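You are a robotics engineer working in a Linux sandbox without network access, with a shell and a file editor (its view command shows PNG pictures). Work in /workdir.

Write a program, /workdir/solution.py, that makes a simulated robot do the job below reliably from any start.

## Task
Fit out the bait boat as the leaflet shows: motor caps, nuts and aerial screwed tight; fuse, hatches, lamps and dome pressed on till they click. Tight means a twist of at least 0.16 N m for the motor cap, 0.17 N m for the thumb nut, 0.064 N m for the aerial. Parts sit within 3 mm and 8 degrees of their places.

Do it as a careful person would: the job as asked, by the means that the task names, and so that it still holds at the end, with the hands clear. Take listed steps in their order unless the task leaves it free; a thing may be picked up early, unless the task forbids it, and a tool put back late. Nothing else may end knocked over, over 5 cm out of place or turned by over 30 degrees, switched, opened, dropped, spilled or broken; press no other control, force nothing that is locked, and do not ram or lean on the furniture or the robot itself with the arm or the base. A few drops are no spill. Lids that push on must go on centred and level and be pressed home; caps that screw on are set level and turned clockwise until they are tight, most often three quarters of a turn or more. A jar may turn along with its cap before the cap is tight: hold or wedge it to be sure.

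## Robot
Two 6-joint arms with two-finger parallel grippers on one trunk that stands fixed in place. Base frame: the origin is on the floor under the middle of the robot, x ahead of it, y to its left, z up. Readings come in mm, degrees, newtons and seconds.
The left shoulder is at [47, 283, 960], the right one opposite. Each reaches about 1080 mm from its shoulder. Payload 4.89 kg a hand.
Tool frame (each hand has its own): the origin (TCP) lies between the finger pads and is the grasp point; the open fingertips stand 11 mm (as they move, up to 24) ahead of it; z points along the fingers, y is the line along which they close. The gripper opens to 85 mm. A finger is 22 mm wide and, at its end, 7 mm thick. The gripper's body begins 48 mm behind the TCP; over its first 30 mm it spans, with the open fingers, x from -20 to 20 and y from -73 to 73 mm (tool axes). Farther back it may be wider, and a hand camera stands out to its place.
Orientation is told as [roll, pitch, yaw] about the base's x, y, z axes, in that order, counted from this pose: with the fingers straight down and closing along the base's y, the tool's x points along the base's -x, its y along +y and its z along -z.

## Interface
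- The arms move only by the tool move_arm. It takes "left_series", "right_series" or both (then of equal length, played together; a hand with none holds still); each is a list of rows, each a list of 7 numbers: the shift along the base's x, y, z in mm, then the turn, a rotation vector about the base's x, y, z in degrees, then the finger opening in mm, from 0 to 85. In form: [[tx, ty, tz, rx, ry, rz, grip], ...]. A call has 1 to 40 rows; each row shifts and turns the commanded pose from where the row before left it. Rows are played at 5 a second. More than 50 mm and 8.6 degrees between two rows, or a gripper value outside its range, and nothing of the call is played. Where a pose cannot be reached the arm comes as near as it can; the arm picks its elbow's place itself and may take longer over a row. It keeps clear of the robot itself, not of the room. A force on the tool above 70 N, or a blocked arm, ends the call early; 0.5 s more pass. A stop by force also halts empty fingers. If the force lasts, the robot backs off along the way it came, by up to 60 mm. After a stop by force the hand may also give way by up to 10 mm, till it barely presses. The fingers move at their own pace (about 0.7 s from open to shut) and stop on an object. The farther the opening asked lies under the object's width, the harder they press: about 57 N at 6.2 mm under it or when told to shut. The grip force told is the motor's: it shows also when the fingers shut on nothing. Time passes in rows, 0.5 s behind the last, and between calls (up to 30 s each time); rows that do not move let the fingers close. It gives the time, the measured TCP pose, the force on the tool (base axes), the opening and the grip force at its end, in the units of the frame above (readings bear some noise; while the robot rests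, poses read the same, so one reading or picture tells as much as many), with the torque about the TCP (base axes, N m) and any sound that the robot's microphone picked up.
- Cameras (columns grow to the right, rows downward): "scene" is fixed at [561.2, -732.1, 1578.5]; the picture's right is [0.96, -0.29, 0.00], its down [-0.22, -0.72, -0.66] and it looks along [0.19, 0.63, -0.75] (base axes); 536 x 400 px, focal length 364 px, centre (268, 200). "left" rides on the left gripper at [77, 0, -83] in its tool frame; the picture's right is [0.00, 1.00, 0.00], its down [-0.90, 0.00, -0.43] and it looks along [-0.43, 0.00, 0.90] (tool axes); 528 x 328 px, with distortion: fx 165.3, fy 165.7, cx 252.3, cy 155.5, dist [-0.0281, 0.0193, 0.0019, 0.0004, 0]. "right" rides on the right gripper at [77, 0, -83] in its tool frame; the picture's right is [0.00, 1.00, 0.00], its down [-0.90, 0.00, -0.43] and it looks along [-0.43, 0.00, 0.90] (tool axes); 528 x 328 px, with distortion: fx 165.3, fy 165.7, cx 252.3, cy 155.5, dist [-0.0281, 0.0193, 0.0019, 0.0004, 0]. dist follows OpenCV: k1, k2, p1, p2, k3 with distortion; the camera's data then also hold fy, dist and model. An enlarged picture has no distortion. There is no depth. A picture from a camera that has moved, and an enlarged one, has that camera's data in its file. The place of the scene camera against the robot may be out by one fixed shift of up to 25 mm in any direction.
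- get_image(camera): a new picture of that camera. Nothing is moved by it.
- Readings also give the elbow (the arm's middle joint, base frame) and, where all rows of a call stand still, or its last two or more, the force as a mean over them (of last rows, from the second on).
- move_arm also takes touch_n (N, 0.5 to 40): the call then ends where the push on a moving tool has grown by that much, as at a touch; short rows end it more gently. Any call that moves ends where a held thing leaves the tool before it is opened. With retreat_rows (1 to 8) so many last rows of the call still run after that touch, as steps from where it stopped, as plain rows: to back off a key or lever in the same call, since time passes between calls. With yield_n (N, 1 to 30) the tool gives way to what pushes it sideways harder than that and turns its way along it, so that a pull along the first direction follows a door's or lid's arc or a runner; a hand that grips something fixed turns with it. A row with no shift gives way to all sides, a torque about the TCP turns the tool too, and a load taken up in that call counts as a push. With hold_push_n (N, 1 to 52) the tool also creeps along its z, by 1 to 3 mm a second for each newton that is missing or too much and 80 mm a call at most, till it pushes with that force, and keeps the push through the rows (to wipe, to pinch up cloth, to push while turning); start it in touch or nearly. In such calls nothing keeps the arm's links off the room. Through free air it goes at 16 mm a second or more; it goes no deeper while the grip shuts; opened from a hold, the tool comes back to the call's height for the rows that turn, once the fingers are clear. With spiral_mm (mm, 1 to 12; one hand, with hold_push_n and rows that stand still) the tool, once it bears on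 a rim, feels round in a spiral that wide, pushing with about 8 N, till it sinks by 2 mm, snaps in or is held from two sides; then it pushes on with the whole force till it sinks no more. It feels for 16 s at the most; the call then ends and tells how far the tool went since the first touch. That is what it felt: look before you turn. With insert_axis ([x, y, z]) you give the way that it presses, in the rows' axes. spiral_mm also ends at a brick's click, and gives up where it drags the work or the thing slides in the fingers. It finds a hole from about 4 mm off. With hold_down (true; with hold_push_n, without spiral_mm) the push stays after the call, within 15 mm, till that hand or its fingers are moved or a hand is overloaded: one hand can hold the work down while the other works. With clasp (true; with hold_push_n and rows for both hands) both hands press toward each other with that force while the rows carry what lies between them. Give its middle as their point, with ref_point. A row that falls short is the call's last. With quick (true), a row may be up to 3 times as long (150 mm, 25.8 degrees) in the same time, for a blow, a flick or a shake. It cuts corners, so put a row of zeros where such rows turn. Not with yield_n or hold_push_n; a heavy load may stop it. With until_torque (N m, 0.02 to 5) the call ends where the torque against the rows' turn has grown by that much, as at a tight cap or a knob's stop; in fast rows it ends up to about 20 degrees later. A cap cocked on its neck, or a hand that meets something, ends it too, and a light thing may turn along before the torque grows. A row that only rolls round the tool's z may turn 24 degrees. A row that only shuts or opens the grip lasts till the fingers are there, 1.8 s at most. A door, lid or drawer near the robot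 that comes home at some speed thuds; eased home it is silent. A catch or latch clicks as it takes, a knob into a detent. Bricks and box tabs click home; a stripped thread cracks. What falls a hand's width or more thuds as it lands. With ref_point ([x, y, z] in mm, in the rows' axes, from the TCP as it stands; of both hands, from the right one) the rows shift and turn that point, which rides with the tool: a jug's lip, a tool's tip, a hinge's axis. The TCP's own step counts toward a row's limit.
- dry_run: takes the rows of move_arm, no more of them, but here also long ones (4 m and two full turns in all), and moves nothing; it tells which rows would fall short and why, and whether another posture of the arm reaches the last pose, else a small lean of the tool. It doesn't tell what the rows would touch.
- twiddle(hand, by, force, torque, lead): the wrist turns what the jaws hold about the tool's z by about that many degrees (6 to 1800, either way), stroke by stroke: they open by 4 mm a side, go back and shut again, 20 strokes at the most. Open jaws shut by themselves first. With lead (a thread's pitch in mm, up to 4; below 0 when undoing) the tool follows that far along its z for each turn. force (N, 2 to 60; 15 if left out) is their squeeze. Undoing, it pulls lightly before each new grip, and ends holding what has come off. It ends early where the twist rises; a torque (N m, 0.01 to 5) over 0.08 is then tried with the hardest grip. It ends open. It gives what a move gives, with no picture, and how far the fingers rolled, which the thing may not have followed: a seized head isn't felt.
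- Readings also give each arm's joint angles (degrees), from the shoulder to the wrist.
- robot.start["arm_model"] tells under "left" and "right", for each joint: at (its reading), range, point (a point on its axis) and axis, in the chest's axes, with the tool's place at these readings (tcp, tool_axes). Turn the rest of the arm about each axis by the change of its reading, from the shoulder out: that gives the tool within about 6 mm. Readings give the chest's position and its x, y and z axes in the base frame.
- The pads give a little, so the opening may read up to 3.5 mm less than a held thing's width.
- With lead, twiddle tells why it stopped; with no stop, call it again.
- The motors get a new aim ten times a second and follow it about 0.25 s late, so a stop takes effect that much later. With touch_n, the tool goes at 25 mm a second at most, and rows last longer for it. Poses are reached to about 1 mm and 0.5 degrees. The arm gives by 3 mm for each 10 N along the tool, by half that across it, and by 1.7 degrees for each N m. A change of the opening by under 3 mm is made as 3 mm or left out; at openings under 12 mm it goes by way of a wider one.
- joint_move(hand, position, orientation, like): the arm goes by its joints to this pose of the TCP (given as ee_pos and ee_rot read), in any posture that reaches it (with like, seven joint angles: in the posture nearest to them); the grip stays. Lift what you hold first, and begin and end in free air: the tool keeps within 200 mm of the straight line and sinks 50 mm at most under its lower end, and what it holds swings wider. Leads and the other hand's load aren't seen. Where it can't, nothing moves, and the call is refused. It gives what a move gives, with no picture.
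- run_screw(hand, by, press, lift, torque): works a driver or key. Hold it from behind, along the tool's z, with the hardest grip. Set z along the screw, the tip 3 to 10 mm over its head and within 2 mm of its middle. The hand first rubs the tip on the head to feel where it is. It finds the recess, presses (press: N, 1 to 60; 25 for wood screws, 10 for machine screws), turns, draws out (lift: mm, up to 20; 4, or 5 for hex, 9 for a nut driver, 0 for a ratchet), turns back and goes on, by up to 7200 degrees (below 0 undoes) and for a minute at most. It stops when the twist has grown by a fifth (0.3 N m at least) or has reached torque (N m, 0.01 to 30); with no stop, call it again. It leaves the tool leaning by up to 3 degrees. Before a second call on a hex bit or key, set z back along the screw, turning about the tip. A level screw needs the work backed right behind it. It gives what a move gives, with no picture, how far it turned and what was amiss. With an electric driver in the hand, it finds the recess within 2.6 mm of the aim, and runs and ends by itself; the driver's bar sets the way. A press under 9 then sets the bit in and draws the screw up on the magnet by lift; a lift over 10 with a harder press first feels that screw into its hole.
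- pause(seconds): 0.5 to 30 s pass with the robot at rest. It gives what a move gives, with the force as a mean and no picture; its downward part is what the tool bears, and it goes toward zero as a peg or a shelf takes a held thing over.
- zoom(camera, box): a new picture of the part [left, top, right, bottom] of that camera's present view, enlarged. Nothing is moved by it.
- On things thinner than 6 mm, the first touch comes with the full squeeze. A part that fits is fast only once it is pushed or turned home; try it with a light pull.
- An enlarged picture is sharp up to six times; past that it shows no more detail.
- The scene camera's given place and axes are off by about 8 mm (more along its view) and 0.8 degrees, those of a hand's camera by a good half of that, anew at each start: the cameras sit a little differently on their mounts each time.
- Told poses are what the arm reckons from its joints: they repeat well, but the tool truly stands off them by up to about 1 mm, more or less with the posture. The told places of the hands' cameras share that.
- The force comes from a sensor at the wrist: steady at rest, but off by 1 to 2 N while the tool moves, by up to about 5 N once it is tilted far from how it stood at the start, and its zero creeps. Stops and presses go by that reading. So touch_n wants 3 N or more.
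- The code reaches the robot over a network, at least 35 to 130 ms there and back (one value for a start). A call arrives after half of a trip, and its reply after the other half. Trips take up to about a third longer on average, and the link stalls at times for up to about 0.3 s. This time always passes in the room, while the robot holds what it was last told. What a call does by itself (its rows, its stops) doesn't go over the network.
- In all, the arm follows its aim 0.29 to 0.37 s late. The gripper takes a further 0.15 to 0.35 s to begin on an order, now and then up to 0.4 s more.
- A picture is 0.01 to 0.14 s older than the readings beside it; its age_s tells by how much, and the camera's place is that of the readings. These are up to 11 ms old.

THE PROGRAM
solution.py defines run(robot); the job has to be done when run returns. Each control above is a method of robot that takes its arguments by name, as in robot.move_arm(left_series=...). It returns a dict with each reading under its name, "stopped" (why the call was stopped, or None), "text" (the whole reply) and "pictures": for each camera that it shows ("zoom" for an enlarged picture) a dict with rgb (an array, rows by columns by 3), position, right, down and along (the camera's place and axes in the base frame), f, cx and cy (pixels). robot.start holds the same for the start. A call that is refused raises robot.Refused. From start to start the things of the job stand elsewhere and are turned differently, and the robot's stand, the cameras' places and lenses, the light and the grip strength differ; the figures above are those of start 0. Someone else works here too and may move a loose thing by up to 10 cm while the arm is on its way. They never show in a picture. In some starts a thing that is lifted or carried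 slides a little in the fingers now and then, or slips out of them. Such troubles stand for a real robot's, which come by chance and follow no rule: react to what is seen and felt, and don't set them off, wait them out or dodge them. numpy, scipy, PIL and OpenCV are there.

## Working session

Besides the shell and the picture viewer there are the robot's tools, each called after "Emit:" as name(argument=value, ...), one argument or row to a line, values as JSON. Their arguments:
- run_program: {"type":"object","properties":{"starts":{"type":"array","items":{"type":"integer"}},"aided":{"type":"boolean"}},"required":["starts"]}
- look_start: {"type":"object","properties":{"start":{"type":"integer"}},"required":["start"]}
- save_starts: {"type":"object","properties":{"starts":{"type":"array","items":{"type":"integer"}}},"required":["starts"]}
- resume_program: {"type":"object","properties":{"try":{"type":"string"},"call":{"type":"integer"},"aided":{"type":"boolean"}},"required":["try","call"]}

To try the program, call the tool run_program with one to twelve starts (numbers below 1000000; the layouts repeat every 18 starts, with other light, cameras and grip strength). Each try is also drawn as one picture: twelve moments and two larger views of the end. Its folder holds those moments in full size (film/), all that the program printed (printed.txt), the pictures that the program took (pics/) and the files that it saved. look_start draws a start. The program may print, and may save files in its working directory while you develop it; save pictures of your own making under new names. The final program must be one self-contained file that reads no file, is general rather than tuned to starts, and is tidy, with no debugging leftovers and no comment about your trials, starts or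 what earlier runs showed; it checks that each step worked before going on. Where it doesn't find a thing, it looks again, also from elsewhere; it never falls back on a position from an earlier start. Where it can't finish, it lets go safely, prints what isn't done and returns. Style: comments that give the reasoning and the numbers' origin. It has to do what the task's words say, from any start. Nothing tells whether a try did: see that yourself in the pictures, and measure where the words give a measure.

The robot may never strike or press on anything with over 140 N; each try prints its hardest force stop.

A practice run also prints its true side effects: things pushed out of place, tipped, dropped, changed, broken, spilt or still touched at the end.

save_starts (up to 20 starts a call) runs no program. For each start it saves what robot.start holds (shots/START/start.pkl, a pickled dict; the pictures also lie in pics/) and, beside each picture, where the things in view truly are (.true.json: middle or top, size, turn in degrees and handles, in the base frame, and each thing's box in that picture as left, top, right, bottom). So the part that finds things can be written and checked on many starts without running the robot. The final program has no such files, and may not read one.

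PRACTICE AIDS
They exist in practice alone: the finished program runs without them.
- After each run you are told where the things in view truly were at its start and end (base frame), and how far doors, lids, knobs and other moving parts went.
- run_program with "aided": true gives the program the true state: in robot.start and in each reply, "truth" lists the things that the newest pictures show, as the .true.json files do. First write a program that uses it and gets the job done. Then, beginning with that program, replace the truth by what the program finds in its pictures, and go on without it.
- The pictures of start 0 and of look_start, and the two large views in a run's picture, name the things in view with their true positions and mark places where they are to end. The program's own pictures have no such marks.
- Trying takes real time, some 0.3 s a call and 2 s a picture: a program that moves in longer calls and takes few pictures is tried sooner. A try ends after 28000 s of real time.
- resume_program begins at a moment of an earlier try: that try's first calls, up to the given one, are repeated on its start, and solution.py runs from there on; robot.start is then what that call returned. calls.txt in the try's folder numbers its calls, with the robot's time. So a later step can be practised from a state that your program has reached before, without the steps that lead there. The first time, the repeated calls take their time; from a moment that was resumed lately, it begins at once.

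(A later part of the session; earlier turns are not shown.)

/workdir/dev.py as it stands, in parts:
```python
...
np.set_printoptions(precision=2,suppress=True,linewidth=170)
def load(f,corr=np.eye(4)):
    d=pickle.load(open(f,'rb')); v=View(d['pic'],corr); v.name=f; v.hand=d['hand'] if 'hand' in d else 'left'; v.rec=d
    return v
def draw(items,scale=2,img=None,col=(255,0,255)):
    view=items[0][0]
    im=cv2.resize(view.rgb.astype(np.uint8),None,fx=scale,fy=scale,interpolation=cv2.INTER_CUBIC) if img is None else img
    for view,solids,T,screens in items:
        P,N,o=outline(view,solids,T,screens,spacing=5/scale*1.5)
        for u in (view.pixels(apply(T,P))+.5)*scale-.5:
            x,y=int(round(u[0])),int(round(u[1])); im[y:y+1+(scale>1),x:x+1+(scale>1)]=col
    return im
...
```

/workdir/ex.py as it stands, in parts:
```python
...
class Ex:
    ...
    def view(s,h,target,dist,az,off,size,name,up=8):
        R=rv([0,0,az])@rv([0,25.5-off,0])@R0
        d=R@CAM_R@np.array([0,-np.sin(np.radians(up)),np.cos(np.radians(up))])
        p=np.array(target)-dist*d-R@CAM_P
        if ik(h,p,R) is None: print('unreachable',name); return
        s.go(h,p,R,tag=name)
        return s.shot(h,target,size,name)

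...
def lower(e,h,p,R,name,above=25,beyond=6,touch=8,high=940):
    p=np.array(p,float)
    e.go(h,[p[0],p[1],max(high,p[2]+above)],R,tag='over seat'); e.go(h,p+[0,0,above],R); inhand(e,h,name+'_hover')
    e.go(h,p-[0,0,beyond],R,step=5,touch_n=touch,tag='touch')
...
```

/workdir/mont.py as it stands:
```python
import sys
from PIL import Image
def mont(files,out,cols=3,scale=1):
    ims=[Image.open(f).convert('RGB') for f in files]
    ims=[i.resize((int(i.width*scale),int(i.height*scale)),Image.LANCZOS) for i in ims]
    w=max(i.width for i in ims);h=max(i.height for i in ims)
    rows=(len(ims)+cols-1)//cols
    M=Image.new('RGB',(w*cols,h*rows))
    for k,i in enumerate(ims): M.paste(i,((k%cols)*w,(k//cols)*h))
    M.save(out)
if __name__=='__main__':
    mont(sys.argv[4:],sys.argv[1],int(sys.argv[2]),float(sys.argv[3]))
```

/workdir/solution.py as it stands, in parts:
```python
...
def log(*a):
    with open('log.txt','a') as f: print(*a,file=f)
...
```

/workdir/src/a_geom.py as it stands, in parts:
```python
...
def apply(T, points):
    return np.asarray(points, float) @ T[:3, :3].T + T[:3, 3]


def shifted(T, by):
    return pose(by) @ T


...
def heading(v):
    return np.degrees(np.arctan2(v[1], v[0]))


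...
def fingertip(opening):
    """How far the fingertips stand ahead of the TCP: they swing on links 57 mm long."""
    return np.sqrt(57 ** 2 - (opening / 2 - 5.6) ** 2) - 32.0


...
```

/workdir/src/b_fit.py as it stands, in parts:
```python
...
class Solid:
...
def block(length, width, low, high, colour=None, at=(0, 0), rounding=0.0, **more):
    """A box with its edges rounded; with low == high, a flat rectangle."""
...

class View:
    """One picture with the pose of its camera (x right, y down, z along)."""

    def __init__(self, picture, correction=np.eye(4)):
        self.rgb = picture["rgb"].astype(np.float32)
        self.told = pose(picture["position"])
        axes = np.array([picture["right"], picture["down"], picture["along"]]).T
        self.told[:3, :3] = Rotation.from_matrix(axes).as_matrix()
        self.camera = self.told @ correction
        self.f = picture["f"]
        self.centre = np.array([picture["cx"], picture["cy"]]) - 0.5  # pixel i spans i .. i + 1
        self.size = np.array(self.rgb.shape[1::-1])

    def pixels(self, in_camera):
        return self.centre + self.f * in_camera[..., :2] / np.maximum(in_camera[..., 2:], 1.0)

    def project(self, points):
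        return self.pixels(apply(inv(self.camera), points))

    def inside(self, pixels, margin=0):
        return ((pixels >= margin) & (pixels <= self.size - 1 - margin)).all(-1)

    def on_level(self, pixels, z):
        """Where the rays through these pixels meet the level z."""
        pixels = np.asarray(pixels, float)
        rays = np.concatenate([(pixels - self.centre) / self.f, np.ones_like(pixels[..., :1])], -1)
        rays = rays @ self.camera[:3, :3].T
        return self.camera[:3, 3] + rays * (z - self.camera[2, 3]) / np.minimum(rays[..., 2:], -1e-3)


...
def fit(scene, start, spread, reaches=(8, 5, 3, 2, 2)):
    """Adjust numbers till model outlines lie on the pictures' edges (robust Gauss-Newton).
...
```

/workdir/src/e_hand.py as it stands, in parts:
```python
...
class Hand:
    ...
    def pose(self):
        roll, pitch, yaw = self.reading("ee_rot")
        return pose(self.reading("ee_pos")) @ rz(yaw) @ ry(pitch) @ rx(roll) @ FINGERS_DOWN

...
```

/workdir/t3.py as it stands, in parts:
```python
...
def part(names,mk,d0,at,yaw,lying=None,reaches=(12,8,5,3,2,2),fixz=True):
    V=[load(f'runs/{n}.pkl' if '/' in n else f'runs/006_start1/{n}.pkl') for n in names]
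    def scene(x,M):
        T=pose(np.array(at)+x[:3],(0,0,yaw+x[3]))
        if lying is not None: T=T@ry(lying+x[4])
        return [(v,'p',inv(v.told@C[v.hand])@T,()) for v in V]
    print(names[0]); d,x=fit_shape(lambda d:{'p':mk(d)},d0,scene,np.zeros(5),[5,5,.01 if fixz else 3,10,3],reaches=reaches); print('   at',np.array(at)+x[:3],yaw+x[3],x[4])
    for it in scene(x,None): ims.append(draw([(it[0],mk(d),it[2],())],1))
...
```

Emit:
run_program(
  starts=[20,21,22,23,24,25,26,27,28,29,30,31],
)

```text
start 20: the program ran to its end; ended at 39 s after 27 calls; force stops 0; side effects: none; picture: runs/010_start20/film.png
truly, at the start (base frame, mm): drive motor middle [683.0, 476.0, 767.0], turned 72.0 degrees; battery pack middle [591.0, 288.0, 766.0], turned -111.0 degrees; drive motor middle [970.0, 232.0, 767.0], turned 113.0 degrees; battery pack middle [891.0, 168.0, 766.0], turned -66.0 degrees; receiver middle [692.0, -393.0, 756.0], turned 125.0 degrees; bait hopper middle [534.0, -263.0, 768.0], turned -114.0 degrees; carry handle middle [519.0, 14.0, 777.0], turned 91.0 degrees; motor cap middle [541.0, 192.0, 754.0], turned 156.0 degrees; battery hatch middle [844.0, 364.0, 752.0], turned 157.0 degrees; thumb nut middle [635.0, -248.0, 745.0], turned -55.0 degrees; motor cap middle [565.0, 450.0, 754.0], turned -101.0 degrees; battery hatch middle [793.0, -344.0, 752.0], turned 21.0 degrees; thumb nut middle [649.0, -311.0, 745.0], turned -86.0 degrees; fuse middle [601.0, -535.0, 744.0], turned 30.0 degrees; bow hatch middle [877.0, -218.0, 753.0], turned -100.0 degrees; red lamp middle [844.0, -423.0, 751.0], turned -23.0 degrees
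truly, at the end (base frame, mm): drive motor middle [683.0, 476.0, 767.0], turned 72.0 degrees; battery pack middle [591.0, 288.0, 766.0], turned -111.0 degrees; drive motor middle [970.0, 232.0, 767.0], turned 113.0 degrees; battery pack middle [891.0, 168.0, 766.0], turned -66.0 degrees; receiver middle [692.0, -393.0, 756.0], turned 125.0 degrees; bait hopper middle [534.0, -263.0, 768.0], turned -114.0 degrees; carry handle middle [519.0, 14.0, 777.0], turned 91.0 degrees; motor cap middle [541.0, 192.0, 754.0], turned 156.0 degrees; battery hatch middle [844.0, 364.0, 752.0], turned 157.0 degrees; thumb nut middle [635.0, -248.0, 745.0], turned -55.0 degrees; motor cap middle [565.0, 450.0, 754.0], turned -101.0 degrees; battery hatch middle [793.0, -344.0, 752.0], turned 21.0 degrees; thumb nut middle [649.0, -311.0, 745.0], turned -86.0 degrees; fuse middle [601.0, -535.0, 744.0], turned 30.0 degrees; bow hatch middle [877.0, -218.0, 753.0], turned -100.0 degrees; red lamp middle [844.0, -423.0, 751.0], turned -23.0 degrees

start 21: the program ran to its end; ended at 41 s after 27 calls; force stops 0; side effects: none; picture: runs/010_start21/film.png
truly, at the start (base frame, mm): drive motor middle [844.0, 305.0, 767.0], turned 141.0 degrees; battery pack middle [1018.0, 231.0, 766.0], turned 165.0 degrees; drive motor middle [947.0, 69.0, 767.0], turned 29.0 degrees; battery pack middle [731.0, 281.0, 766.0], turned -169.0 degrees; receiver middle [714.0, -289.0, 756.0], turned -128.0 degrees; bait hopper middle [583.0, -191.0, 768.0], turned -76.0 degrees; carry handle middle [586.0, 17.0, 777.0], turned -94.0 degrees; motor cap middle [660.0, 536.0, 754.0], turned -114.0 degrees; battery hatch middle [627.0, 345.0, 752.0], turned 106.0 degrees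; thumb nut middle [531.0, 21.0, 745.0], turned 3.0 degrees; motor cap middle [544.0, 408.0, 754.0], turned -15.0 degrees; battery hatch middle [829.0, -419.0, 752.0], turned 93.0 degrees; thumb nut middle [662.0, -204.0, 745.0], turned -143.0 degrees; fuse middle [557.0, -325.0, 744.0], turned -69.0 degrees; bow hatch middle [724.0, -380.0, 753.0], turned 102.0 degrees; red lamp middle [766.0, -527.0, 751.0], turned 80.0 degrees
truly, at the end (base frame, mm): drive motor middle [844.0, 305.0, 767.0], turned 141.0 degrees; battery pack middle [1018.0, 231.0, 766.0], turned 165.0 degrees; drive motor middle [947.0, 69.0, 767.0], turned 29.0 degrees; battery pack middle [731.0, 281.0, 766.0], turned -169.0 degrees; receiver middle [714.0, -289.0, 756.0], turned -128.0 degrees; bait hopper middle [583.0, -191.0, 768.0], turned -76.0 degrees; carry handle middle [586.0, 17.0, 777.0], turned -94.0 degrees; motor cap middle [660.0, 536.0, 754.0], turned -114.0 degrees; battery hatch middle [627.0, 345.0, 752.0], turned 106.0 degrees; thumb nut middle [531.0, 21.0, 745.0], turned 3.0 degrees; motor cap middle [544.0, 408.0, 754.0], turned -15.0 degrees; battery hatch middle [829.0, -419.0, 752.0], turned 93.0 degrees; thumb nut middle [662.0, -204.0, 745.0], turned -143.0 degrees; fuse middle [557.0, -325.0, 744.0], turned -69.0 degrees; bow hatch middle [724.0, -380.0, 753.0], turned 102.0 degrees; red lamp middle [766.0, -527.0, 751.0], turned 80.0 degrees

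start 22: the program ran to its end; ended at 40 s after 27 calls; force stops 0; side effects: none; picture: runs/010_start22/film.png
truly, at the start (base frame, mm): drive motor middle [906.0, 259.0, 767.0], turned -157.0 degrees; battery pack middle [647.0, 576.0, 766.0], turned 53.0 degrees; drive motor middle [761.0, 372.0, 767.0], turned 124.0 degrees; battery pack middle [701.0, 482.0, 766.0], turned -3.0 degrees; receiver middle [926.0, -44.0, 756.0], turned 172.0 degrees; bait hopper middle [587.0, 16.0, 768.0], turned -95.0 degrees; carry handle middle [616.0, 222.0, 777.0], turned 90.0 degrees; motor cap middle [777.0, 613.0, 754.0], turned 75.0 degrees; battery hatch middle [834.0, 459.0, 752.0], turned -90.0 degrees; thumb nut middle [833.0, -235.0, 745.0], turned -72.0 degrees; motor cap middle [617.0, 392.0, 754.0], turned 33.0 degrees; battery hatch middle [928.0, -287.0, 752.0], turned 123.0 degrees; thumb nut middle [571.0, -269.0, 745.0], turned -109.0 degrees; fuse middle [583.0, -148.0, 744.0], turned -125.0 degrees; bow hatch middle [758.0, -377.0, 753.0], turned 35.0 degrees; red lamp middle [638.0, -210.0, 751.0], turned -174.0 degrees
truly, at the end (base frame, mm): drive motor middle [906.0, 259.0, 767.0], turned -157.0 degrees; battery pack middle [647.0, 576.0, 766.0], turned 53.0 degrees; drive motor middle [761.0, 372.0, 767.0], turned 124.0 degrees; battery pack middle [701.0, 482.0, 766.0], turned -3.0 degrees; receiver middle [926.0, -44.0, 756.0], turned 172.0 degrees; bait hopper middle [587.0, 16.0, 768.0], turned -95.0 degrees; carry handle middle [616.0, 222.0, 777.0], turned 90.0 degrees; motor cap middle [777.0, 613.0, 754.0], turned 75.0 degrees; battery hatch middle [834.0, 459.0, 752.0], turned -90.0 degrees; thumb nut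 middle [833.0, -235.0, 745.0], turned -72.0 degrees; motor cap middle [617.0, 392.0, 754.0], turned 33.0 degrees; battery hatch middle [928.0, -287.0, 752.0], turned 123.0 degrees; thumb nut middle [571.0, -269.0, 745.0], turned -109.0 degrees; fuse middle [583.0, -148.0, 744.0], turned -125.0 degrees; bow hatch middle [758.0, -377.0, 753.0], turned 35.0 degrees; red lamp middle [638.0, -210.0, 751.0], turned -174.0 degrees

start 23: the program ran to its end; ended at 38 s after 27 calls; force stops 0; side effects: none; picture: runs/010_start23/film.png
truly, at the start (base frame, mm): drive motor middle [616.0, 301.0, 767.0], turned -81.0 degrees; battery pack middle [699.0, 317.0, 766.0], turned -87.0 degrees; drive motor middle [672.0, 403.0, 767.0], turned 127.0 degrees; battery pack middle [866.0, 262.0, 766.0], turned 12.0 degrees; receiver middle [825.0, -326.0, 756.0], turned -172.0 degrees; bait hopper middle [535.0, -180.0, 768.0], turned -90.0 degrees; carry handle middle [569.0, 57.0, 777.0], turned -88.0 degrees; motor cap middle [606.0, 227.0, 754.0], turned -95.0 degrees; battery hatch middle [768.0, 305.0, 752.0], turned -94.0 degrees; thumb nut middle [763.0, -304.0, 745.0], turned -170.0 degrees; motor cap middle [614.0, 488.0, 754.0], turned 121.0 degrees; battery hatch middle [756.0, -429.0, 752.0], turned -81.0 degrees; thumb nut middle [581.0, -467.0, 745.0], turned -114.0 degrees; fuse middle [885.0, -191.0, 744.0], turned 123.0 degrees; bow hatch middle [544.0, -573.0, 753.0], turned 169.0 degrees; red lamp middle [498.0, -359.0, 751.0], turned 172.0 degrees
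truly, at the end (base frame, mm): drive motor middle [616.0, 301.0, 767.0], turned -81.0 degrees; battery pack middle [699.0, 317.0, 766.0], turned -87.0 degrees; drive motor middle [672.0, 403.0, 767.0], turned 127.0 degrees; battery pack middle [866.0, 262.0, 766.0], turned 12.0 degrees; receiver middle [825.0, -326.0, 756.0], turned -172.0 degrees; bait hopper middle [535.0, -180.0, 768.0], turned -90.0 degrees; carry handle middle [569.0, 57.0, 777.0], turned -88.0 degrees; motor cap middle [606.0, 227.0, 754.0], turned -95.0 degrees; battery hatch middle [768.0, 305.0, 752.0], turned -94.0 degrees; thumb nut middle [763.0, -304.0, 745.0], turned -170.0 degrees; motor cap middle [614.0, 488.0, 754.0], turned 121.0 degrees; battery hatch middle [756.0, -429.0, 752.0], turned -81.0 degrees; thumb nut middle [581.0, -467.0, 745.0], turned -114.0 degrees; fuse middle [885.0, -191.0, 744.0], turned 123.0 degrees; bow hatch middle [544.0, -573.0, 753.0], turned 169.0 degrees; red lamp middle [498.0, -359.0, 751.0], turned 172.0 degrees

start 24: the program ran to its end; ended at 39 s after 27 calls; force stops 0; side effects: none; picture: runs/010_start24/film.png
truly, at the start (base frame, mm): drive motor middle [713.0, 267.0, 767.0], turned 14.0 degrees; battery pack middle [511.0, 537.0, 766.0], turned -83.0 degrees; drive motor middle [627.0, 287.0, 767.0], turned 104.0 degrees; battery pack middle [748.0, 421.0, 766.0], turned 109.0 degrees; receiver middle [824.0, -211.0, 756.0], turned 53.0 degrees; bait hopper middle [489.0, -138.0, 768.0], turned -84.0 degrees; carry handle middle [495.0, 61.0, 777.0], turned -100.0 degrees; motor cap middle [465.0, 252.0, 754.0], turned 59.0 degrees; battery hatch middle [830.0, 151.0, 752.0], turned 83.0 degrees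; thumb nut middle [596.0, -391.0, 745.0], turned 65.0 degrees; motor cap middle [548.0, 438.0, 754.0], turned 5.0 degrees; battery hatch middle [715.0, -330.0, 752.0], turned -90.0 degrees; thumb nut middle [521.0, -250.0, 745.0], turned 29.0 degrees; fuse middle [554.0, -503.0, 744.0], turned 13.0 degrees; bow hatch middle [630.0, -291.0, 753.0], turned -14.0 degrees; red lamp middle [842.0, -386.0, 751.0], turned -147.0 degrees
truly, at the end (base frame, mm): drive motor middle [713.0, 267.0, 767.0], turned 14.0 degrees; battery pack middle [511.0, 537.0, 766.0], turned -83.0 degrees; drive motor middle [627.0, 287.0, 767.0], turned 104.0 degrees; battery pack middle [748.0, 421.0, 766.0], turned 109.0 degrees; receiver middle [824.0, -211.0, 756.0], turned 53.0 degrees; bait hopper middle [489.0, -138.0, 768.0], turned -84.0 degrees; carry handle middle [495.0, 61.0, 777.0], turned -100.0 degrees; motor cap middle [465.0, 252.0, 754.0], turned 59.0 degrees; battery hatch middle [830.0, 151.0, 752.0], turned 83.0 degrees; thumb nut middle [596.0, -391.0, 745.0], turned 65.0 degrees; motor cap middle [548.0, 438.0, 754.0], turned 5.0 degrees; battery hatch middle [715.0, -330.0, 752.0], turned -90.0 degrees; thumb nut middle [521.0, -250.0, 745.0], turned 29.0 degrees; fuse middle [554.0, -503.0, 744.0], turned 13.0 degrees; bow hatch middle [630.0, -291.0, 753.0], turned -14.0 degrees; red lamp middle [842.0, -386.0, 751.0], turned -147.0 degrees

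start 25: the program ran to its end; ended at 41 s after 27 calls; force stops 0; side effects: none; picture: runs/010_start25/film.png
truly, at the start (base frame, mm): drive motor middle [564.0, 364.0, 767.0], turned -162.0 degrees; battery pack middle [683.0, 277.0, 766.0], turned 23.0 degrees; drive motor middle [686.0, 214.0, 767.0], turned 173.0 degrees; battery pack middle [848.0, 331.0, 766.0], turned 2.0 degrees; receiver middle [605.0, -325.0, 756.0], turned 117.0 degrees; bait hopper middle [519.0, -183.0, 768.0], turned 25.0 degrees; carry handle middle [543.0, 55.0, 777.0], turned -86.0 degrees; motor cap middle [604.0, 436.0, 754.0], turned -7.0 degrees; battery hatch middle [901.0, 178.0, 752.0], turned -82.0 degrees; thumb nut middle [780.0, -493.0, 745.0], turned -173.0 degrees; motor cap middle [733.0, 407.0, 754.0], turned -44.0 degrees; battery hatch middle [662.0, -441.0, 752.0], turned -142.0 degrees; thumb nut middle [789.0, -390.0, 745.0], turned 13.0 degrees; fuse middle [860.0, -169.0, 744.0], turned 160.0 degrees; bow hatch middle [699.0, -561.0, 753.0], turned 40.0 degrees; red lamp middle [884.0, -121.0, 751.0], turned -170.0 degrees
truly, at the end (base frame, mm): drive motor middle [564.0, 364.0, 767.0], turned -162.0 degrees; battery pack middle [683.0, 277.0, 766.0], turned 23.0 degrees; drive motor middle [686.0, 214.0, 767.0], turned 173.0 degrees; battery pack middle [848.0, 331.0, 766.0], turned 2.0 degrees; receiver middle [605.0, -325.0, 756.0], turned 117.0 degrees; bait hopper middle [519.0, -183.0, 768.0], turned 25.0 degrees; carry handle middle [543.0, 55.0, 777.0], turned -86.0 degrees; motor cap middle [604.0, 436.0, 754.0], turned -7.0 degrees; battery hatch middle [901.0, 178.0, 752.0], turned -82.0 degrees; thumb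 nut middle [780.0, -493.0, 745.0], turned -173.0 degrees; motor cap middle [733.0, 407.0, 754.0], turned -44.0 degrees; battery hatch middle [662.0, -441.0, 752.0], turned -142.0 degrees; thumb nut middle [789.0, -390.0, 745.0], turned 13.0 degrees; fuse middle [860.0, -169.0, 744.0], turned 160.0 degrees; bow hatch middle [699.0, -561.0, 753.0], turned 40.0 degrees; red lamp middle [884.0, -121.0, 751.0], turned -170.0 degrees

start 26: the program ran to its end; ended at 41 s after 27 calls; force stops 0; side effects: none; picture: runs/010_start26/film.png
truly, at the start (base frame, mm): drive motor middle [615.0, -178.0, 767.0], turned 83.0 degrees; battery pack middle [648.0, 434.0, 766.0], turned 72.0 degrees; drive motor middle [608.0, 27.0, 767.0], turned -86.0 degrees; battery pack middle [778.0, 424.0, 766.0], turned 55.0 degrees; receiver middle [913.0, -124.0, 756.0], turned 144.0 degrees; bait hopper middle [575.0, -339.0, 768.0], turned 133.0 degrees; carry handle middle [561.0, 41.0, 777.0], turned -92.0 degrees; motor cap middle [614.0, 272.0, 754.0], turned 178.0 degrees; battery hatch middle [963.0, 227.0, 752.0], turned -161.0 degrees; thumb nut middle [647.0, -43.0, 745.0], turned -90.0 degrees; motor cap middle [760.0, 252.0, 754.0], turned -6.0 degrees; battery hatch middle [789.0, -406.0, 752.0], turned -85.0 degrees; thumb nut middle [706.0, -509.0, 745.0], turned 9.0 degrees; fuse middle [620.0, -239.0, 744.0], turned -177.0 degrees; bow hatch middle [685.0, -326.0, 753.0], turned 117.0 degrees; red lamp middle [830.0, -308.0, 751.0], turned 159.0 degrees
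truly, at the end (base frame, mm): drive motor middle [615.0, -178.0, 767.0], turned 83.0 degrees; battery pack middle [648.0, 434.0, 766.0], turned 72.0 degrees; drive motor middle [608.0, 27.0, 767.0], turned -86.0 degrees; battery pack middle [778.0, 424.0, 766.0], turned 55.0 degrees; receiver middle [913.0, -124.0, 756.0], turned 144.0 degrees; bait hopper middle [575.0, -339.0, 768.0], turned 133.0 degrees; carry handle middle [561.0, 41.0, 777.0], turned -92.0 degrees; motor cap middle [614.0, 272.0, 754.0], turned 178.0 degrees; battery hatch middle [963.0, 227.0, 752.0], turned -161.0 degrees; thumb nut middle [647.0, -43.0, 745.0], turned -90.0 degrees; motor cap middle [760.0, 252.0, 754.0], turned -6.0 degrees; battery hatch middle [789.0, -406.0, 752.0], turned -85.0 degrees; thumb nut middle [706.0, -509.0, 745.0], turned 9.0 degrees; fuse middle [620.0, -239.0, 744.0], turned -177.0 degrees; bow hatch middle [685.0, -326.0, 753.0], turned 117.0 degrees; red lamp middle [830.0, -308.0, 751.0], turned 159.0 degrees

start 27: the program ran to its end; ended at 41 s after 27 calls; force stops 0; side effects: none; picture: runs/010_start27/film.png
truly, at the start (base frame, mm): drive motor middle [782.0, 333.0, 767.0], turned -134.0 degrees; battery pack middle [739.0, 416.0, 766.0], turned 6.0 degrees; drive motor middle [553.0, 579.0, 767.0], turned 179.0 degrees; battery pack middle [644.0, 546.0, 766.0], turned -133.0 degrees; receiver middle [838.0, -322.0, 756.0], turned -102.0 degrees; bait hopper middle [506.0, -167.0, 768.0], turned 77.0 degrees; carry handle middle [506.0, 46.0, 777.0], turned 89.0 degrees; motor cap middle [638.0, 337.0, 754.0], turned -109.0 degrees; battery hatch middle [901.0, 163.0, 752.0], turned -129.0 degrees; thumb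 nut middle [551.0, -75.0, 745.0], turned 47.0 degrees; motor cap middle [562.0, 416.0, 754.0], turned -22.0 degrees; battery hatch middle [705.0, -274.0, 752.0], turned -121.0 degrees; thumb nut middle [514.0, -287.0, 745.0], turned 108.0 degrees; fuse middle [889.0, -144.0, 744.0], turned -175.0 degrees; bow hatch middle [628.0, -505.0, 753.0], turned 45.0 degrees; red lamp middle [887.0, -73.0, 751.0], turned 109.0 degrees
truly, at the end (base frame, mm): drive motor middle [782.0, 333.0, 767.0], turned -134.0 degrees; battery pack middle [739.0, 416.0, 766.0], turned 6.0 degrees; drive motor middle [553.0, 579.0, 767.0], turned 179.0 degrees; battery pack middle [644.0, 546.0, 766.0], turned -133.0 degrees; receiver middle [838.0, -322.0, 756.0], turned -102.0 degrees; bait hopper middle [506.0, -167.0, 768.0], turned 77.0 degrees; carry handle middle [506.0, 46.0, 777.0], turned 89.0 degrees; motor cap middle [638.0, 337.0, 754.0], turned -109.0 degrees; battery hatch middle [901.0, 163.0, 752.0], turned -129.0 degrees; thumb nut middle [551.0, -75.0, 745.0], turned 47.0 degrees; motor cap middle [562.0, 416.0, 754.0], turned -22.0 degrees; battery hatch middle [705.0, -274.0, 752.0], turned -121.0 degrees; thumb nut middle [514.0, -287.0, 745.0], turned 108.0 degrees; fuse middle [889.0, -144.0, 744.0], turned -175.0 degrees; bow hatch middle [628.0, -505.0, 753.0], turned 45.0 degrees; red lamp middle [887.0, -73.0, 751.0], turned 109.0 degrees

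start 28: the program ran to its end; ended at 42 s after 27 calls; force stops 0; side effects: none; picture: runs/010_start28/film.png
truly, at the start (base frame, mm): drive motor middle [670.0, 502.0, 767.0], turned -58.0 degrees; battery pack middle [826.0, 589.0, 766.0], turned 159.0 degrees; drive motor middle [671.0, 377.0, 767.0], turned 136.0 degrees; battery pack middle [982.0, 265.0, 766.0], turned -2.0 degrees; receiver middle [994.0, -57.0, 756.0], turned 56.0 degrees; bait hopper middle [643.0, -87.0, 768.0], turned -83.0 degrees; carry handle middle [654.0, 162.0, 777.0], turned -98.0 degrees; motor cap middle [752.0, 431.0, 754.0], turned -7.0 degrees; battery hatch middle [949.0, 498.0, 752.0], turned 39.0 degrees; thumb nut middle [710.0, -481.0, 745.0], turned 144.0 degrees; motor cap middle [824.0, 383.0, 754.0], turned -12.0 degrees; battery hatch middle [913.0, -380.0, 752.0], turned 106.0 degrees; thumb nut middle [629.0, -194.0, 745.0], turned -164.0 degrees; fuse middle [694.0, -407.0, 744.0], turned 20.0 degrees; bow hatch middle [724.0, -289.0, 753.0], turned -110.0 degrees; red lamp middle [842.0, -256.0, 751.0], turned -165.0 degrees
truly, at the end (base frame, mm): drive motor middle [670.0, 502.0, 767.0], turned -58.0 degrees; battery pack middle [826.0, 589.0, 766.0], turned 159.0 degrees; drive motor middle [671.0, 377.0, 767.0], turned 136.0 degrees; battery pack middle [982.0, 265.0, 766.0], turned -2.0 degrees; receiver middle [994.0, -57.0, 756.0], turned 56.0 degrees; bait hopper middle [643.0, -87.0, 768.0], turned -83.0 degrees; carry handle middle [654.0, 162.0, 777.0], turned -98.0 degrees; motor cap middle [752.0, 431.0, 754.0], turned -7.0 degrees; battery hatch middle [949.0, 498.0, 752.0], turned 39.0 degrees; thumb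 nut middle [710.0, -481.0, 745.0], turned 144.0 degrees; motor cap middle [824.0, 383.0, 754.0], turned -12.0 degrees; battery hatch middle [913.0, -380.0, 752.0], turned 106.0 degrees; thumb nut middle [629.0, -194.0, 745.0], turned -164.0 degrees; fuse middle [694.0, -407.0, 744.0], turned 20.0 degrees; bow hatch middle [724.0, -289.0, 753.0], turned -110.0 degrees; red lamp middle [842.0, -256.0, 751.0], turned -165.0 degrees

start 29: the program ran to its end; ended at 39 s after 27 calls; force stops 0; side effects: none; picture: runs/010_start29/film.png
truly, at the start (base frame, mm): drive motor middle [884.0, 167.0, 767.0], turned -151.0 degrees; battery pack middle [491.0, 149.0, 766.0], turned 42.0 degrees; drive motor middle [758.0, 214.0, 767.0], turned 180.0 degrees; battery pack middle [778.0, 292.0, 766.0], turned 146.0 degrees; receiver middle [545.0, -399.0, 756.0], turned 5.0 degrees; bait hopper middle [512.0, -207.0, 768.0], turned -97.0 degrees; carry handle middle [506.0, -25.0, 777.0], turned 93.0 degrees; motor cap middle [464.0, 274.0, 754.0], turned 58.0 degrees; battery hatch middle [834.0, 63.0, 752.0], turned 96.0 degrees; thumb nut middle [580.0, -293.0, 745.0], turned -44.0 degrees; motor cap middle [680.0, 302.0, 754.0], turned -23.0 degrees; battery hatch middle [800.0, -431.0, 752.0], turned 86.0 degrees; thumb nut middle [476.0, -397.0, 745.0], turned -56.0 degrees; fuse middle [681.0, -578.0, 744.0], turned 46.0 degrees; bow hatch middle [449.0, -567.0, 753.0], turned 78.0 degrees; red lamp middle [844.0, -261.0, 751.0], turned 143.0 degrees
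truly, at the end (base frame, mm): drive motor middle [884.0, 167.0, 767.0], turned -151.0 degrees; battery pack middle [491.0, 149.0, 766.0], turned 42.0 degrees; drive motor middle [758.0, 214.0, 767.0], turned 180.0 degrees; battery pack middle [778.0, 292.0, 766.0], turned 146.0 degrees; receiver middle [545.0, -399.0, 756.0], turned 5.0 degrees; bait hopper middle [512.0, -207.0, 768.0], turned -97.0 degrees; carry handle middle [506.0, -25.0, 777.0], turned 93.0 degrees; motor cap middle [464.0, 274.0, 754.0], turned 58.0 degrees; battery hatch middle [834.0, 63.0, 752.0], turned 96.0 degrees; thumb nut middle [580.0, -293.0, 745.0], turned -44.0 degrees; motor cap middle [680.0, 302.0, 754.0], turned -23.0 degrees; battery hatch middle [800.0, -431.0, 752.0], turned 86.0 degrees; thumb nut middle [476.0, -397.0, 745.0], turned -56.0 degrees; fuse middle [681.0, -578.0, 744.0], turned 46.0 degrees; bow hatch middle [449.0, -567.0, 753.0], turned 78.0 degrees; red lamp middle [844.0, -261.0, 751.0], turned 143.0 degrees

start 30: the program ran to its end; ended at 39 s after 27 calls; force stops 0; side effects: none; picture: runs/010_start30/film.png
truly, at the start (base frame, mm): drive motor middle [677.0, 505.0, 767.0], turned 90.0 degrees; battery pack middle [572.0, 474.0, 766.0], turned -78.0 degrees; drive motor middle [563.0, 274.0, 767.0], turned -164.0 degrees; battery pack middle [674.0, 374.0, 766.0], turned -74.0 degrees; receiver middle [525.0, -525.0, 756.0], turned 89.0 degrees; bait hopper middle [520.0, -108.0, 768.0], turned -83.0 degrees; carry handle middle [546.0, 73.0, 777.0], turned -100.0 degrees; motor cap middle [558.0, 360.0, 754.0], turned -1.0 degrees; battery hatch middle [918.0, 339.0, 752.0], turned -14.0 degrees; thumb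 nut middle [515.0, -251.0, 745.0], turned -41.0 degrees; motor cap middle [778.0, 316.0, 754.0], turned -41.0 degrees; battery hatch middle [900.0, -85.0, 752.0], turned 87.0 degrees; thumb nut middle [726.0, -314.0, 745.0], turned -71.0 degrees; fuse middle [505.0, -197.0, 744.0], turned 101.0 degrees; bow hatch middle [830.0, -368.0, 753.0], turned -177.0 degrees; red lamp middle [576.0, -209.0, 751.0], turned -39.0 degrees
truly, at the end (base frame, mm): drive motor middle [677.0, 505.0, 767.0], turned 90.0 degrees; battery pack middle [572.0, 474.0, 766.0], turned -78.0 degrees; drive motor middle [563.0, 274.0, 767.0], turned -164.0 degrees; battery pack middle [674.0, 374.0, 766.0], turned -74.0 degrees; receiver middle [525.0, -525.0, 756.0], turned 89.0 degrees; bait hopper middle [520.0, -108.0, 768.0], turned -83.0 degrees; carry handle middle [546.0, 73.0, 777.0], turned -100.0 degrees; motor cap middle [558.0, 360.0, 754.0], turned -1.0 degrees; battery hatch middle [918.0, 339.0, 752.0], turned -14.0 degrees; thumb nut middle [515.0, -251.0, 745.0], turned -41.0 degrees; motor cap middle [778.0, 316.0, 754.0], turned -41.0 degrees; battery hatch middle [900.0, -85.0, 752.0], turned 87.0 degrees; thumb nut middle [726.0, -314.0, 745.0], turned -71.0 degrees; fuse middle [505.0, -197.0, 744.0], turned 101.0 degrees; bow hatch middle [830.0, -368.0, 753.0], turned -177.0 degrees; red lamp middle [576.0, -209.0, 751.0], turned -39.0 degrees

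start 31: the program ran to its end; ended at 41 s after 27 calls; force stops 0; side effects: none; picture: runs/010_start31/film.png
truly, at the start (base frame, mm): drive motor middle [543.0, 385.0, 767.0], turned -53.0 degrees; battery pack middle [620.0, 364.0, 766.0], turned 134.0 degrees; drive motor middle [505.0, 315.0, 767.0], turned -149.0 degrees; battery pack middle [660.0, 465.0, 766.0], turned 31.0 degrees; receiver middle [874.0, -263.0, 756.0], turned -18.0 degrees; bait hopper middle [475.0, -123.0, 768.0], turned -40.0 degrees; carry handle middle [465.0, 89.0, 777.0], turned -88.0 degrees; motor cap middle [460.0, 243.0, 754.0], turned -177.0 degrees; battery hatch middle [859.0, 334.0, 752.0], turned -126.0 degrees; thumb nut middle [658.0, -452.0, 745.0], turned 84.0 degrees; motor cap middle [477.0, 380.0, 754.0], turned -4.0 degrees; battery hatch middle [677.0, -315.0, 752.0], turned 7.0 degrees; thumb nut middle [526.0, -534.0, 745.0], turned -179.0 degrees; fuse middle [560.0, -264.0, 744.0], turned -160.0 degrees; bow hatch middle [460.0, -419.0, 753.0], turned 92.0 degrees; red lamp middle [466.0, -327.0, 751.0], turned 129.0 degrees
truly, at the end (base frame, mm): drive motor middle [543.0, 385.0, 767.0], turned -53.0 degrees; battery pack middle [620.0, 364.0, 766.0], turned 134.0 degrees; drive motor middle [505.0, 315.0, 767.0], turned -149.0 degrees; battery pack middle [660.0, 465.0, 766.0], turned 31.0 degrees; receiver middle [874.0, -263.0, 756.0], turned -18.0 degrees; bait hopper middle [475.0, -123.0, 768.0], turned -40.0 degrees; carry handle middle [465.0, 89.0, 777.0], turned -88.0 degrees; motor cap middle [460.0, 243.0, 754.0], turned -177.0 degrees; battery hatch middle [859.0, 334.0, 752.0], turned -126.0 degrees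; thumb nut middle [658.0, -452.0, 745.0], turned 84.0 degrees; motor cap middle [477.0, 380.0, 754.0], turned -4.0 degrees; battery hatch middle [677.0, -315.0, 752.0], turned 7.0 degrees; thumb nut middle [526.0, -534.0, 745.0], turned -179.0 degrees; fuse middle [560.0, -264.0, 744.0], turned -160.0 degrees; bow hatch middle [460.0, -419.0, 753.0], turned 92.0 degrees; red lamp middle [466.0, -327.0, 751.0], turned 129.0 degrees
```

```bash
cd /workdir; cat runs/010_start20/log.txt; ls -la --time-style=full-iso runs/010_start*/log.txt | awk '{print $7,$9}'
```

```text
right [ 420. -480. 1120.] [348.98] [30.88] True 1.8 None
left [ 674.44  330.   1058.66] [186.36] [-3.93] True 4.1 None
left [ 764.42   31.62 1101.73] [54.08] [-63.15] True 6.8 None
left [ 866.74  321.09 1058.66] [56.27] [-167.19] True 9.6 None
left [ 666.59  -27.71 1081.65] [137.15] [-136.01] True 12.9 None
left [ 762.9    -6.14 1103.5 ] [-0.04] [93.54] True 17.4 None
left [ 420.  480. 1120.] [348.98] [-30.88] True 20.8 None
right [ 674.44 -330.   1058.66] [186.36] [3.93] True 22.8 None
right [ 764.42  -31.62 1101.73] [54.08] [63.15] True 26.1 None
right [ 866.74 -321.09 1058.66] [56.27] [167.19] True 29.6 None
right [ 666.59   27.71 1081.65] [137.15] [136.01] True 32.1 None
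right [ 762.9     6.14 1103.5 ] [-0.04] [-93.54] True 35.9 None
right [ 420. -480. 1120.] [348.98] [30.88] True 39.3 None
09:51:30.054125749 runs/010_start20/log.txt
09:51:36.604520442 runs/010_start21/log.txt
09:50:28.998122830 runs/010_start22/log.txt
09:50:25.836671420 runs/010_start23/log.txt
09:52:30.768973193 runs/010_start24/log.txt
09:52:21.533182171 runs/010_start25/log.txt
09:52:35.153612687 runs/010_start26/log.txt
09:50:23.674623888 runs/010_start27/log.txt
09:51:20.587845925 runs/010_start28/log.txt
09:52:35.024079484 runs/010_start29/log.txt
09:50:16.687137876 runs/010_start30/log.txt
09:51:34.302125952 runs/010_start31/log.txt
```

```bash
cd /workdir; python3 mont.py v/m1.png 4 0.9 runs/010_start{22,29}/{left_s0,left_s1,right_s0,right_s1,left_c0,left_c1,left_c2,right_w}.png
```

```text
(no output)
```

View /workdir/v/m1.png

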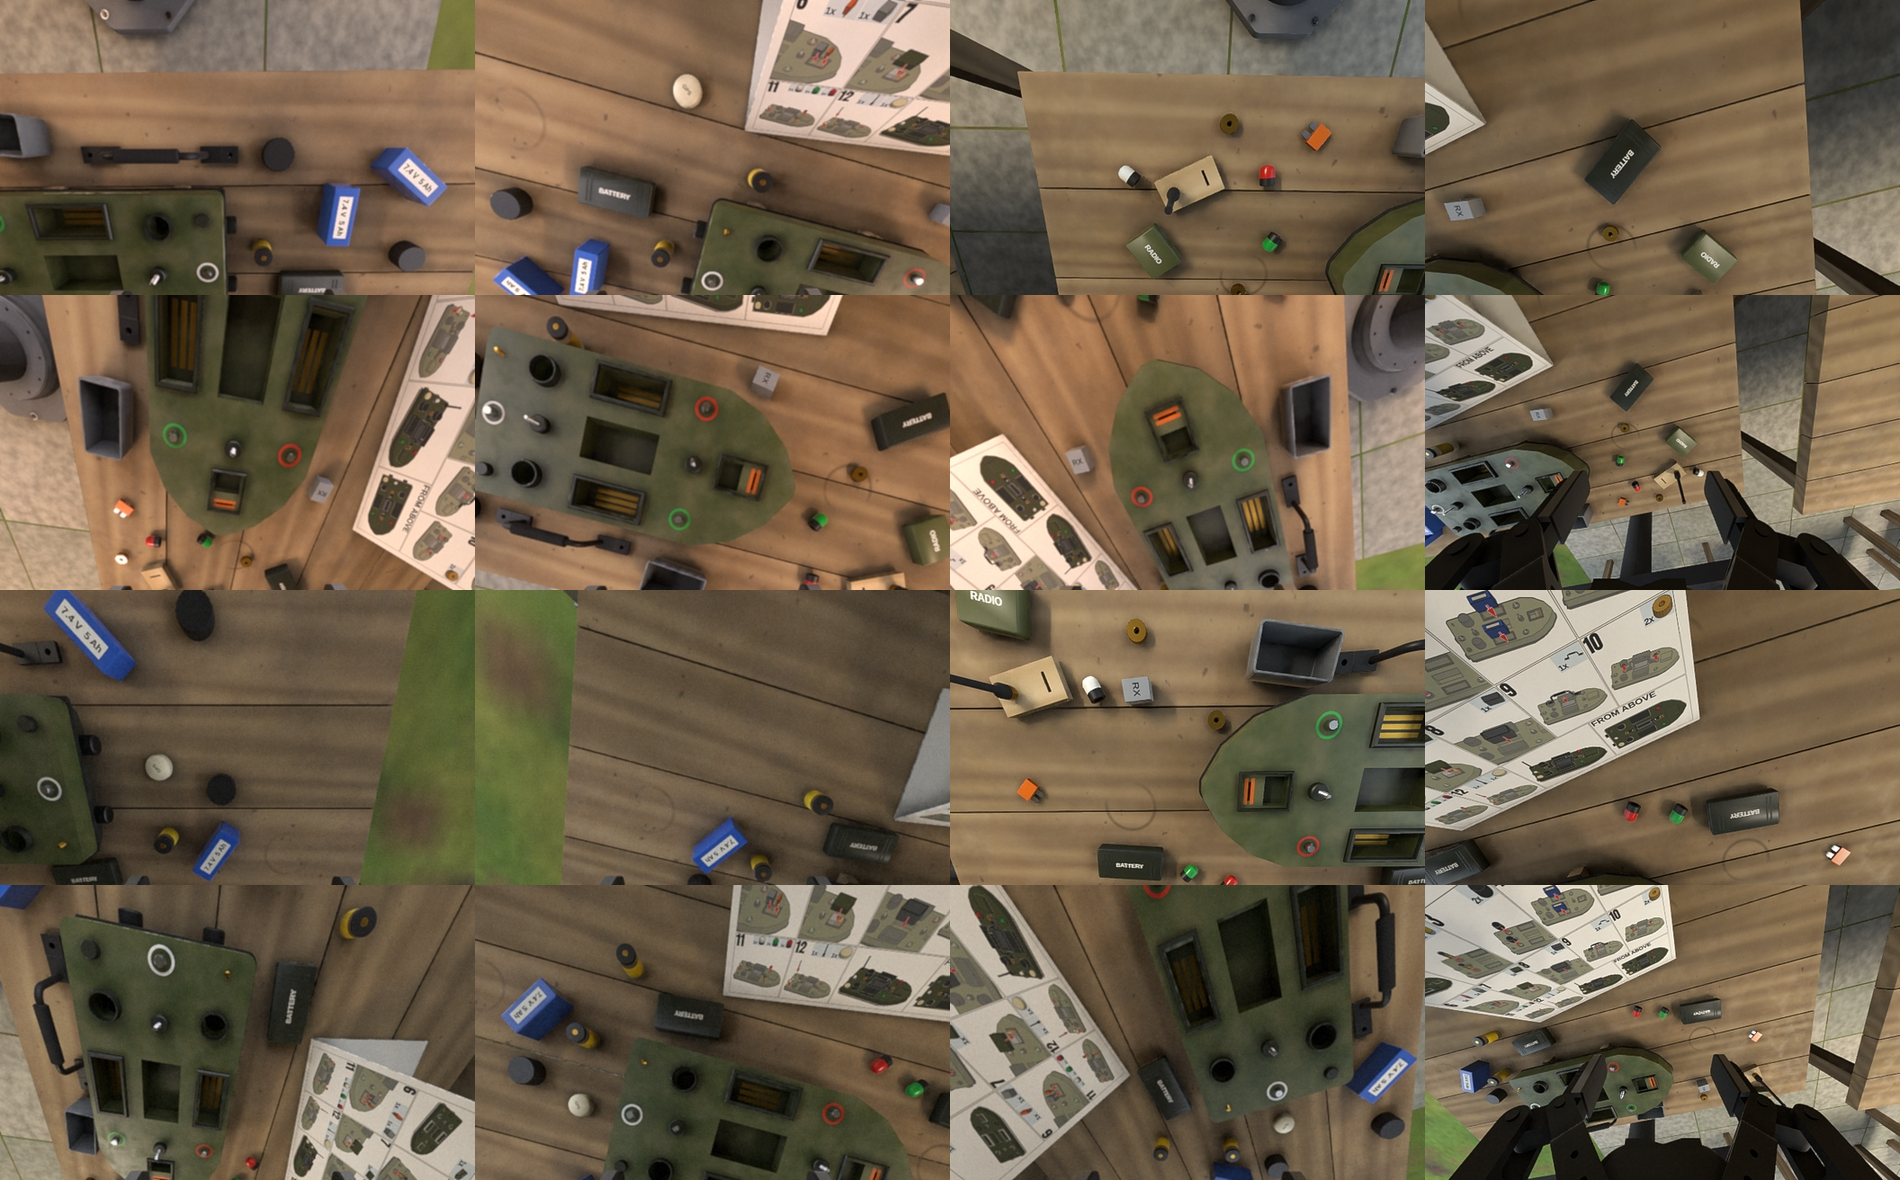

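```bash
cd /workdir; python3 - <<'E'
import re
s=open('src/b_fit.py').read()
a=s.index('class View:'); b=s.index('    def pixels(self')
s=s[:a]+'''class View:
    """One picture with the pose of its camera (x right, y down, z along)."""

    def __init__(self, rgb, camera, f, centre):
        self.rgb, self.camera, self.f, self.centre = rgb, camera, f, centre
        self.size = np.array(rgb.shape[1::-1])
        self.eye = camera[:3, 3]

'''+s[b:]
open('src/b_fit.py','w').write(s)
s=open('dev.py').read()
a=s.index('def load('); b=s.index('def draw(')
s=s[:a]+'''def load(f,corr=np.eye(4)):
    d=pickle.load(open(f,'rb')); p=d['pic']
    told=pose(p['position']); told[:3,:3]=Rotation.from_matrix(np.array([p['right'],p['down'],p['along']]).T).as_matrix()
    v=View(p['rgb'].astype(np.float32),told@corr,p['f'],np.array([p['cx'],p['cy']])-.5); v.told=told; v.name=f; v.hand=d['hand'] if 'hand' in d else 'left'; v.rec=d
    v.wood=wood_colour(v.rgb); v.gripper=[]
    return v
'''+s[b:]
open('dev.py','w').write(s)
E
cat > src/d_find.py <<'E'


# ----------------------------------------------------------------------------------------------
# Finding things by colour and silhouette.
# ----------------------------------------------------------------------------------------------
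# Light and colour cast differ, so colours are told against the bench's wood in the same picture:
# the logarithms of brightness, of red over green and of blue over green, each with its spread.
COLOURS = {
    "wood": [((0, 0, 0), (0.35, 0.05, 0.07))],
    "olive": [((-0.55, -0.36, -0.03), (0.35, 0.07, 0.15))],
    "black": [((-1.0, -0.25, 0.3), (0.35, 0.07, 0.1))],
    "grey": [((-0.1, -0.27, 0.4), (0.35, 0.06, 0.08))],
    "white": [((0.6, -0.22, 0.3), (0.2, 0.06, 0.08))],
}
COLOUR_NAMES = list(COLOURS)


def colour_values(rgb):
    r, g, b = np.moveaxis(np.log(rgb + 10), -1, 0)  # the 10 tames the grain of dark pixels
    return np.stack([(r + g + b) / 3, r - g, b - g], -1)


def wood_colour(rgb):
    """The colour values of the brown pixels, or None if they are too few to be the bench."""
    brown = (rgb[..., 0] > 1.08 * rgb[..., 1]) & (rgb[..., 0] > 1.4 * rgb[..., 2]) & (rgb[..., 0] < 2.4 * rgb[..., 2])
    return np.median(colour_values(rgb[brown]), 0) if brown.mean() > 0.2 else None


def paint(view, solids, T, canvas, values, corner=(0, 0)):
    """Fill the solids' silhouettes with these values, the higher over the lower."""
    in_camera = inv(view.camera) @ T
    for i in np.argsort([apply(T, solid.points)[:, 2].max() for solid in solids], kind="stable"):
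        seen = apply(in_camera, solids[i].points)
        seen = seen[seen[:, 2] > 20]
        if len(seen) > 2:
            shape = cv2.convexHull(np.round((view.pixels(seen) - corner) * 8).astype(np.int32))
            cv2.fillConvexPoly(canvas, shape, values[i], shift=3)


class Plan(View):
    """A picture redrawn as if its camera looked straight down, with cell mm to a pixel at a level.

    For each colour it holds evidence from -1 to 1, which is 0 where the picture shows nothing.
    """

    def __init__(self, view, middle, reach, level, cell):
        steps = np.arange(-reach, reach, cell)
        x, y = np.meshgrid(middle[0] + steps, middle[1] - steps)
        seen = apply(inv(view.camera), np.stack([x, y, np.full_like(x, level)], -1))
        pixels = view.pixels(seen)
        blur = 0.4 * cell * view.f / np.linalg.norm(view.eye - [*middle[:2], level])
        rgb = cv2.remap(cv2.GaussianBlur(view.rgb, (0, 0), blur), pixels.astype(np.float32), None, cv2.INTER_LINEAR)
        centre = np.array([view.eye[0] - x[0, 0], y[0, 0] - view.eye[1]]) / cell
        super().__init__(rgb, pose(view.eye) @ rx(180), (view.eye[2] - level) / cell, centre)
        self.level, self.cell = level, cell
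        self.known = (view.inside(pixels, 1) & (seen[..., 2] > 20)).astype(np.float32)
        values = colour_values(rgb) - view.wood
        likely = np.array([sum(np.exp(-0.5 * (((values - mean) / spread) ** 2).sum(-1)) / np.prod(spread)
                               for mean, spread in shades) / len(shades) for shades in COLOURS.values()])
        self.colours = (2 * likely / (likely.sum(0) + 0.5) - 1).astype(np.float32)

    def blank(self, solids, T):
        """Take what these solids cover as explained."""
        paint(self, solids, T, self.known, [0] * len(solids))

    def evidence(self, colour, window=np.s_[:, :]):
        return self.colours[COLOUR_NAMES.index(colour)][window] * self.known[window]

    def match(self, kind, T, ground, slack=0):
        """How well (1 at best) the thing shows at T, shifted by up to slack mm; and the best pose.

        Its silhouette should have its colours and not the ground's, and a halo round it the ground's.
        """
        pixels = self.project(apply(T, kind.points))
        corner = np.floor(pixels.min(0)).astype(int) - 5
        width, height = np.ceil(pixels.max(0)).astype(int) + 6 - corner
        labels = np.zeros((height, width), np.uint8)
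        names = list(dict.fromkeys(solid.colour for solid in kind.solids))
        paint(self, kind.solids, T, labels, [1 + names.index(solid.colour) for solid in kind.solids], corner)
        body = (labels > 0).astype(np.float32)
        halo = cv2.dilate(body, np.ones((7, 7))) - cv2.dilate(body, np.ones((3, 3)))
        coloured = {name: (labels == k + 1).astype(np.float32) for k, name in enumerate(names) if name}
        area = sum(part.sum() for part in coloured.values()) + 1e-6
        weights = {name: 0.4 * part / area for name, part in coloured.items()}
        weights[ground] = weights.get(ground, 0) + 0.3 * (halo / halo.sum() - body / body.sum())
        n = int(slack / self.cell)
        low, high = corner - n, corner + [width, height] + n
        (x0, y0), (x1, y1) = np.clip(low, 0, self.size), np.clip(high, 0, self.size)
        if x1 <= x0 or y1 <= y0:
            return 0.0, T
        score = 0
        for name, weight in weights.items():
            seen = np.zeros((high - low)[::-1], np.float32)
            seen[y0 - low[1]:y1 - low[1], x0 - low[0]:x1 - low[0]] = self.evidence(name, np.s_[y0:y1, x0:x1])
            score = score + cv2.matchTemplate(seen, weight, cv2.TM_CCORR)
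        row, column = np.unravel_index(score.argmax(), score.shape)
        scale = (self.eye[2] - apply(T, kind.middle)[2]) / self.f
        return float(score.max()), shifted(T, [scale * (column - n), scale * (n - row), 0])
E
cat > t7.py <<'E'
exec(open('dev.py').read())
import time
def pads(w):
    t=fingertip(w); r=4.8
    edge=[(s*(11.1-r+r*np.cos(a)),t-r+r*np.sin(a)) for s in(-1,1) for a in np.radians([0,22,45,68,90])]+[(-11.1,t-37.5),(11.1,t-37.5)]
    return [Solid([(x,s*y,z) for x,z in edge for y in (w/2,w/2+7.3)]) for s in(-1,1)]+[block(18,7,t-42,t-5,at=(0,s*(w/2+10)),outline=False) for s in(-1,1)]
out={}
for st in range(20,32):
    t0=time.time(); res={}
    for h in SIDE:
        V=[load(f'runs/010_start{st}/{h}_{n}.pkl') for n in ('c1','c0','c2','s0','s1')]
        for v in V:
            if v.wood is None: v.wood=V[3].wood if V[3].wood is not None else V[4].wood
        if h=='left':
            best=(0,)
            for v in V[:3]:
                P=Plan(v,(770,0),450,832,5)
                for a in range(0,360,6):
                    s,T=P.match(HULL,pose((770,0,832),(0,0,a)),'wood',200)
                    if s>best[0]: best=(s,T)
            H=best[1]; print(st,round(best[0],2),H[:3,3],heading(H[:3,0]).round(1),end=' ')
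        F=load(f'runs/010_start{st}/{h}_f.pkl'); PAD=pads(F.rec['opening']); tool=inv(F.rec['tool'])@F.told
        def scene(x,useF=True):
            m=pose(x[:3],x[3:6]); Hh=H@pose(x[6:9],(0,0,x[9]))
            return [(v,HULL.solids,inv(v.told@m)@Hh,()) for v in V]+([(F,PAD,inv(tool@m),())] if useF else [])
        x,sg,sh=fit(lambda x:scene(x,False),np.zeros(10),[5,5,8,.7,.7,.7,8,8,2,4],(14,10,7,5,3,2,2))
        H=H@pose(x[6:9],(0,0,x[9])); m=pose(x[:3],x[3:6])
        y,sg2,sh2=fit(lambda y:[(F,PAD,inv(tool@m)@pose(y),())],np.zeros(3),[2,2,3],(8,5,3,2,2))
        print('\n   ',h,x[:6],sg[:3],'H',H[:3,3],heading(H[:3,0]).round(2),round(sh,2),'pads',y,round(sh2,2),end='')
        res[h]=(m,H)
    print('  t',round(time.time()-t0,1)); out[st]=res
pickle.dump(out,open('cal10.pkl','wb'))
E
python3 t7.py
```

```text
Traceback (most recent call last):
  File "/workdir/t7.py", line 19, in <module>
    s,T=P.match(HULL,pose((770,0,832),(0,0,a)),'wood',200)
        ~~~~~~~^^^^^^^^^^^^^^^^^^^^^^^^^^^^^^^^^^^^^^^^^^^
  File "/workdir/src/d_find.py", line 94, in match
    seen[y0 - low[1]:y1 - low[1], x0 - low[0]:x1 - low[0]] = self.evidence(name, np.s_[y0:y1, x0:x1])
                                                             ~~~~~~~~~~~~~^^^^^^^^^^^^^^^^^^^^^^^^^^^
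  File "/workdir/src/d_find.py", line 67, in evidence
    return self.colours[COLOUR_NAMES.index(colour)][window] * self.known[window]
                        ~~~~~~~~~~~~~~~~~~^^^^^^^^
ValueError: 'brass' is not in list
```

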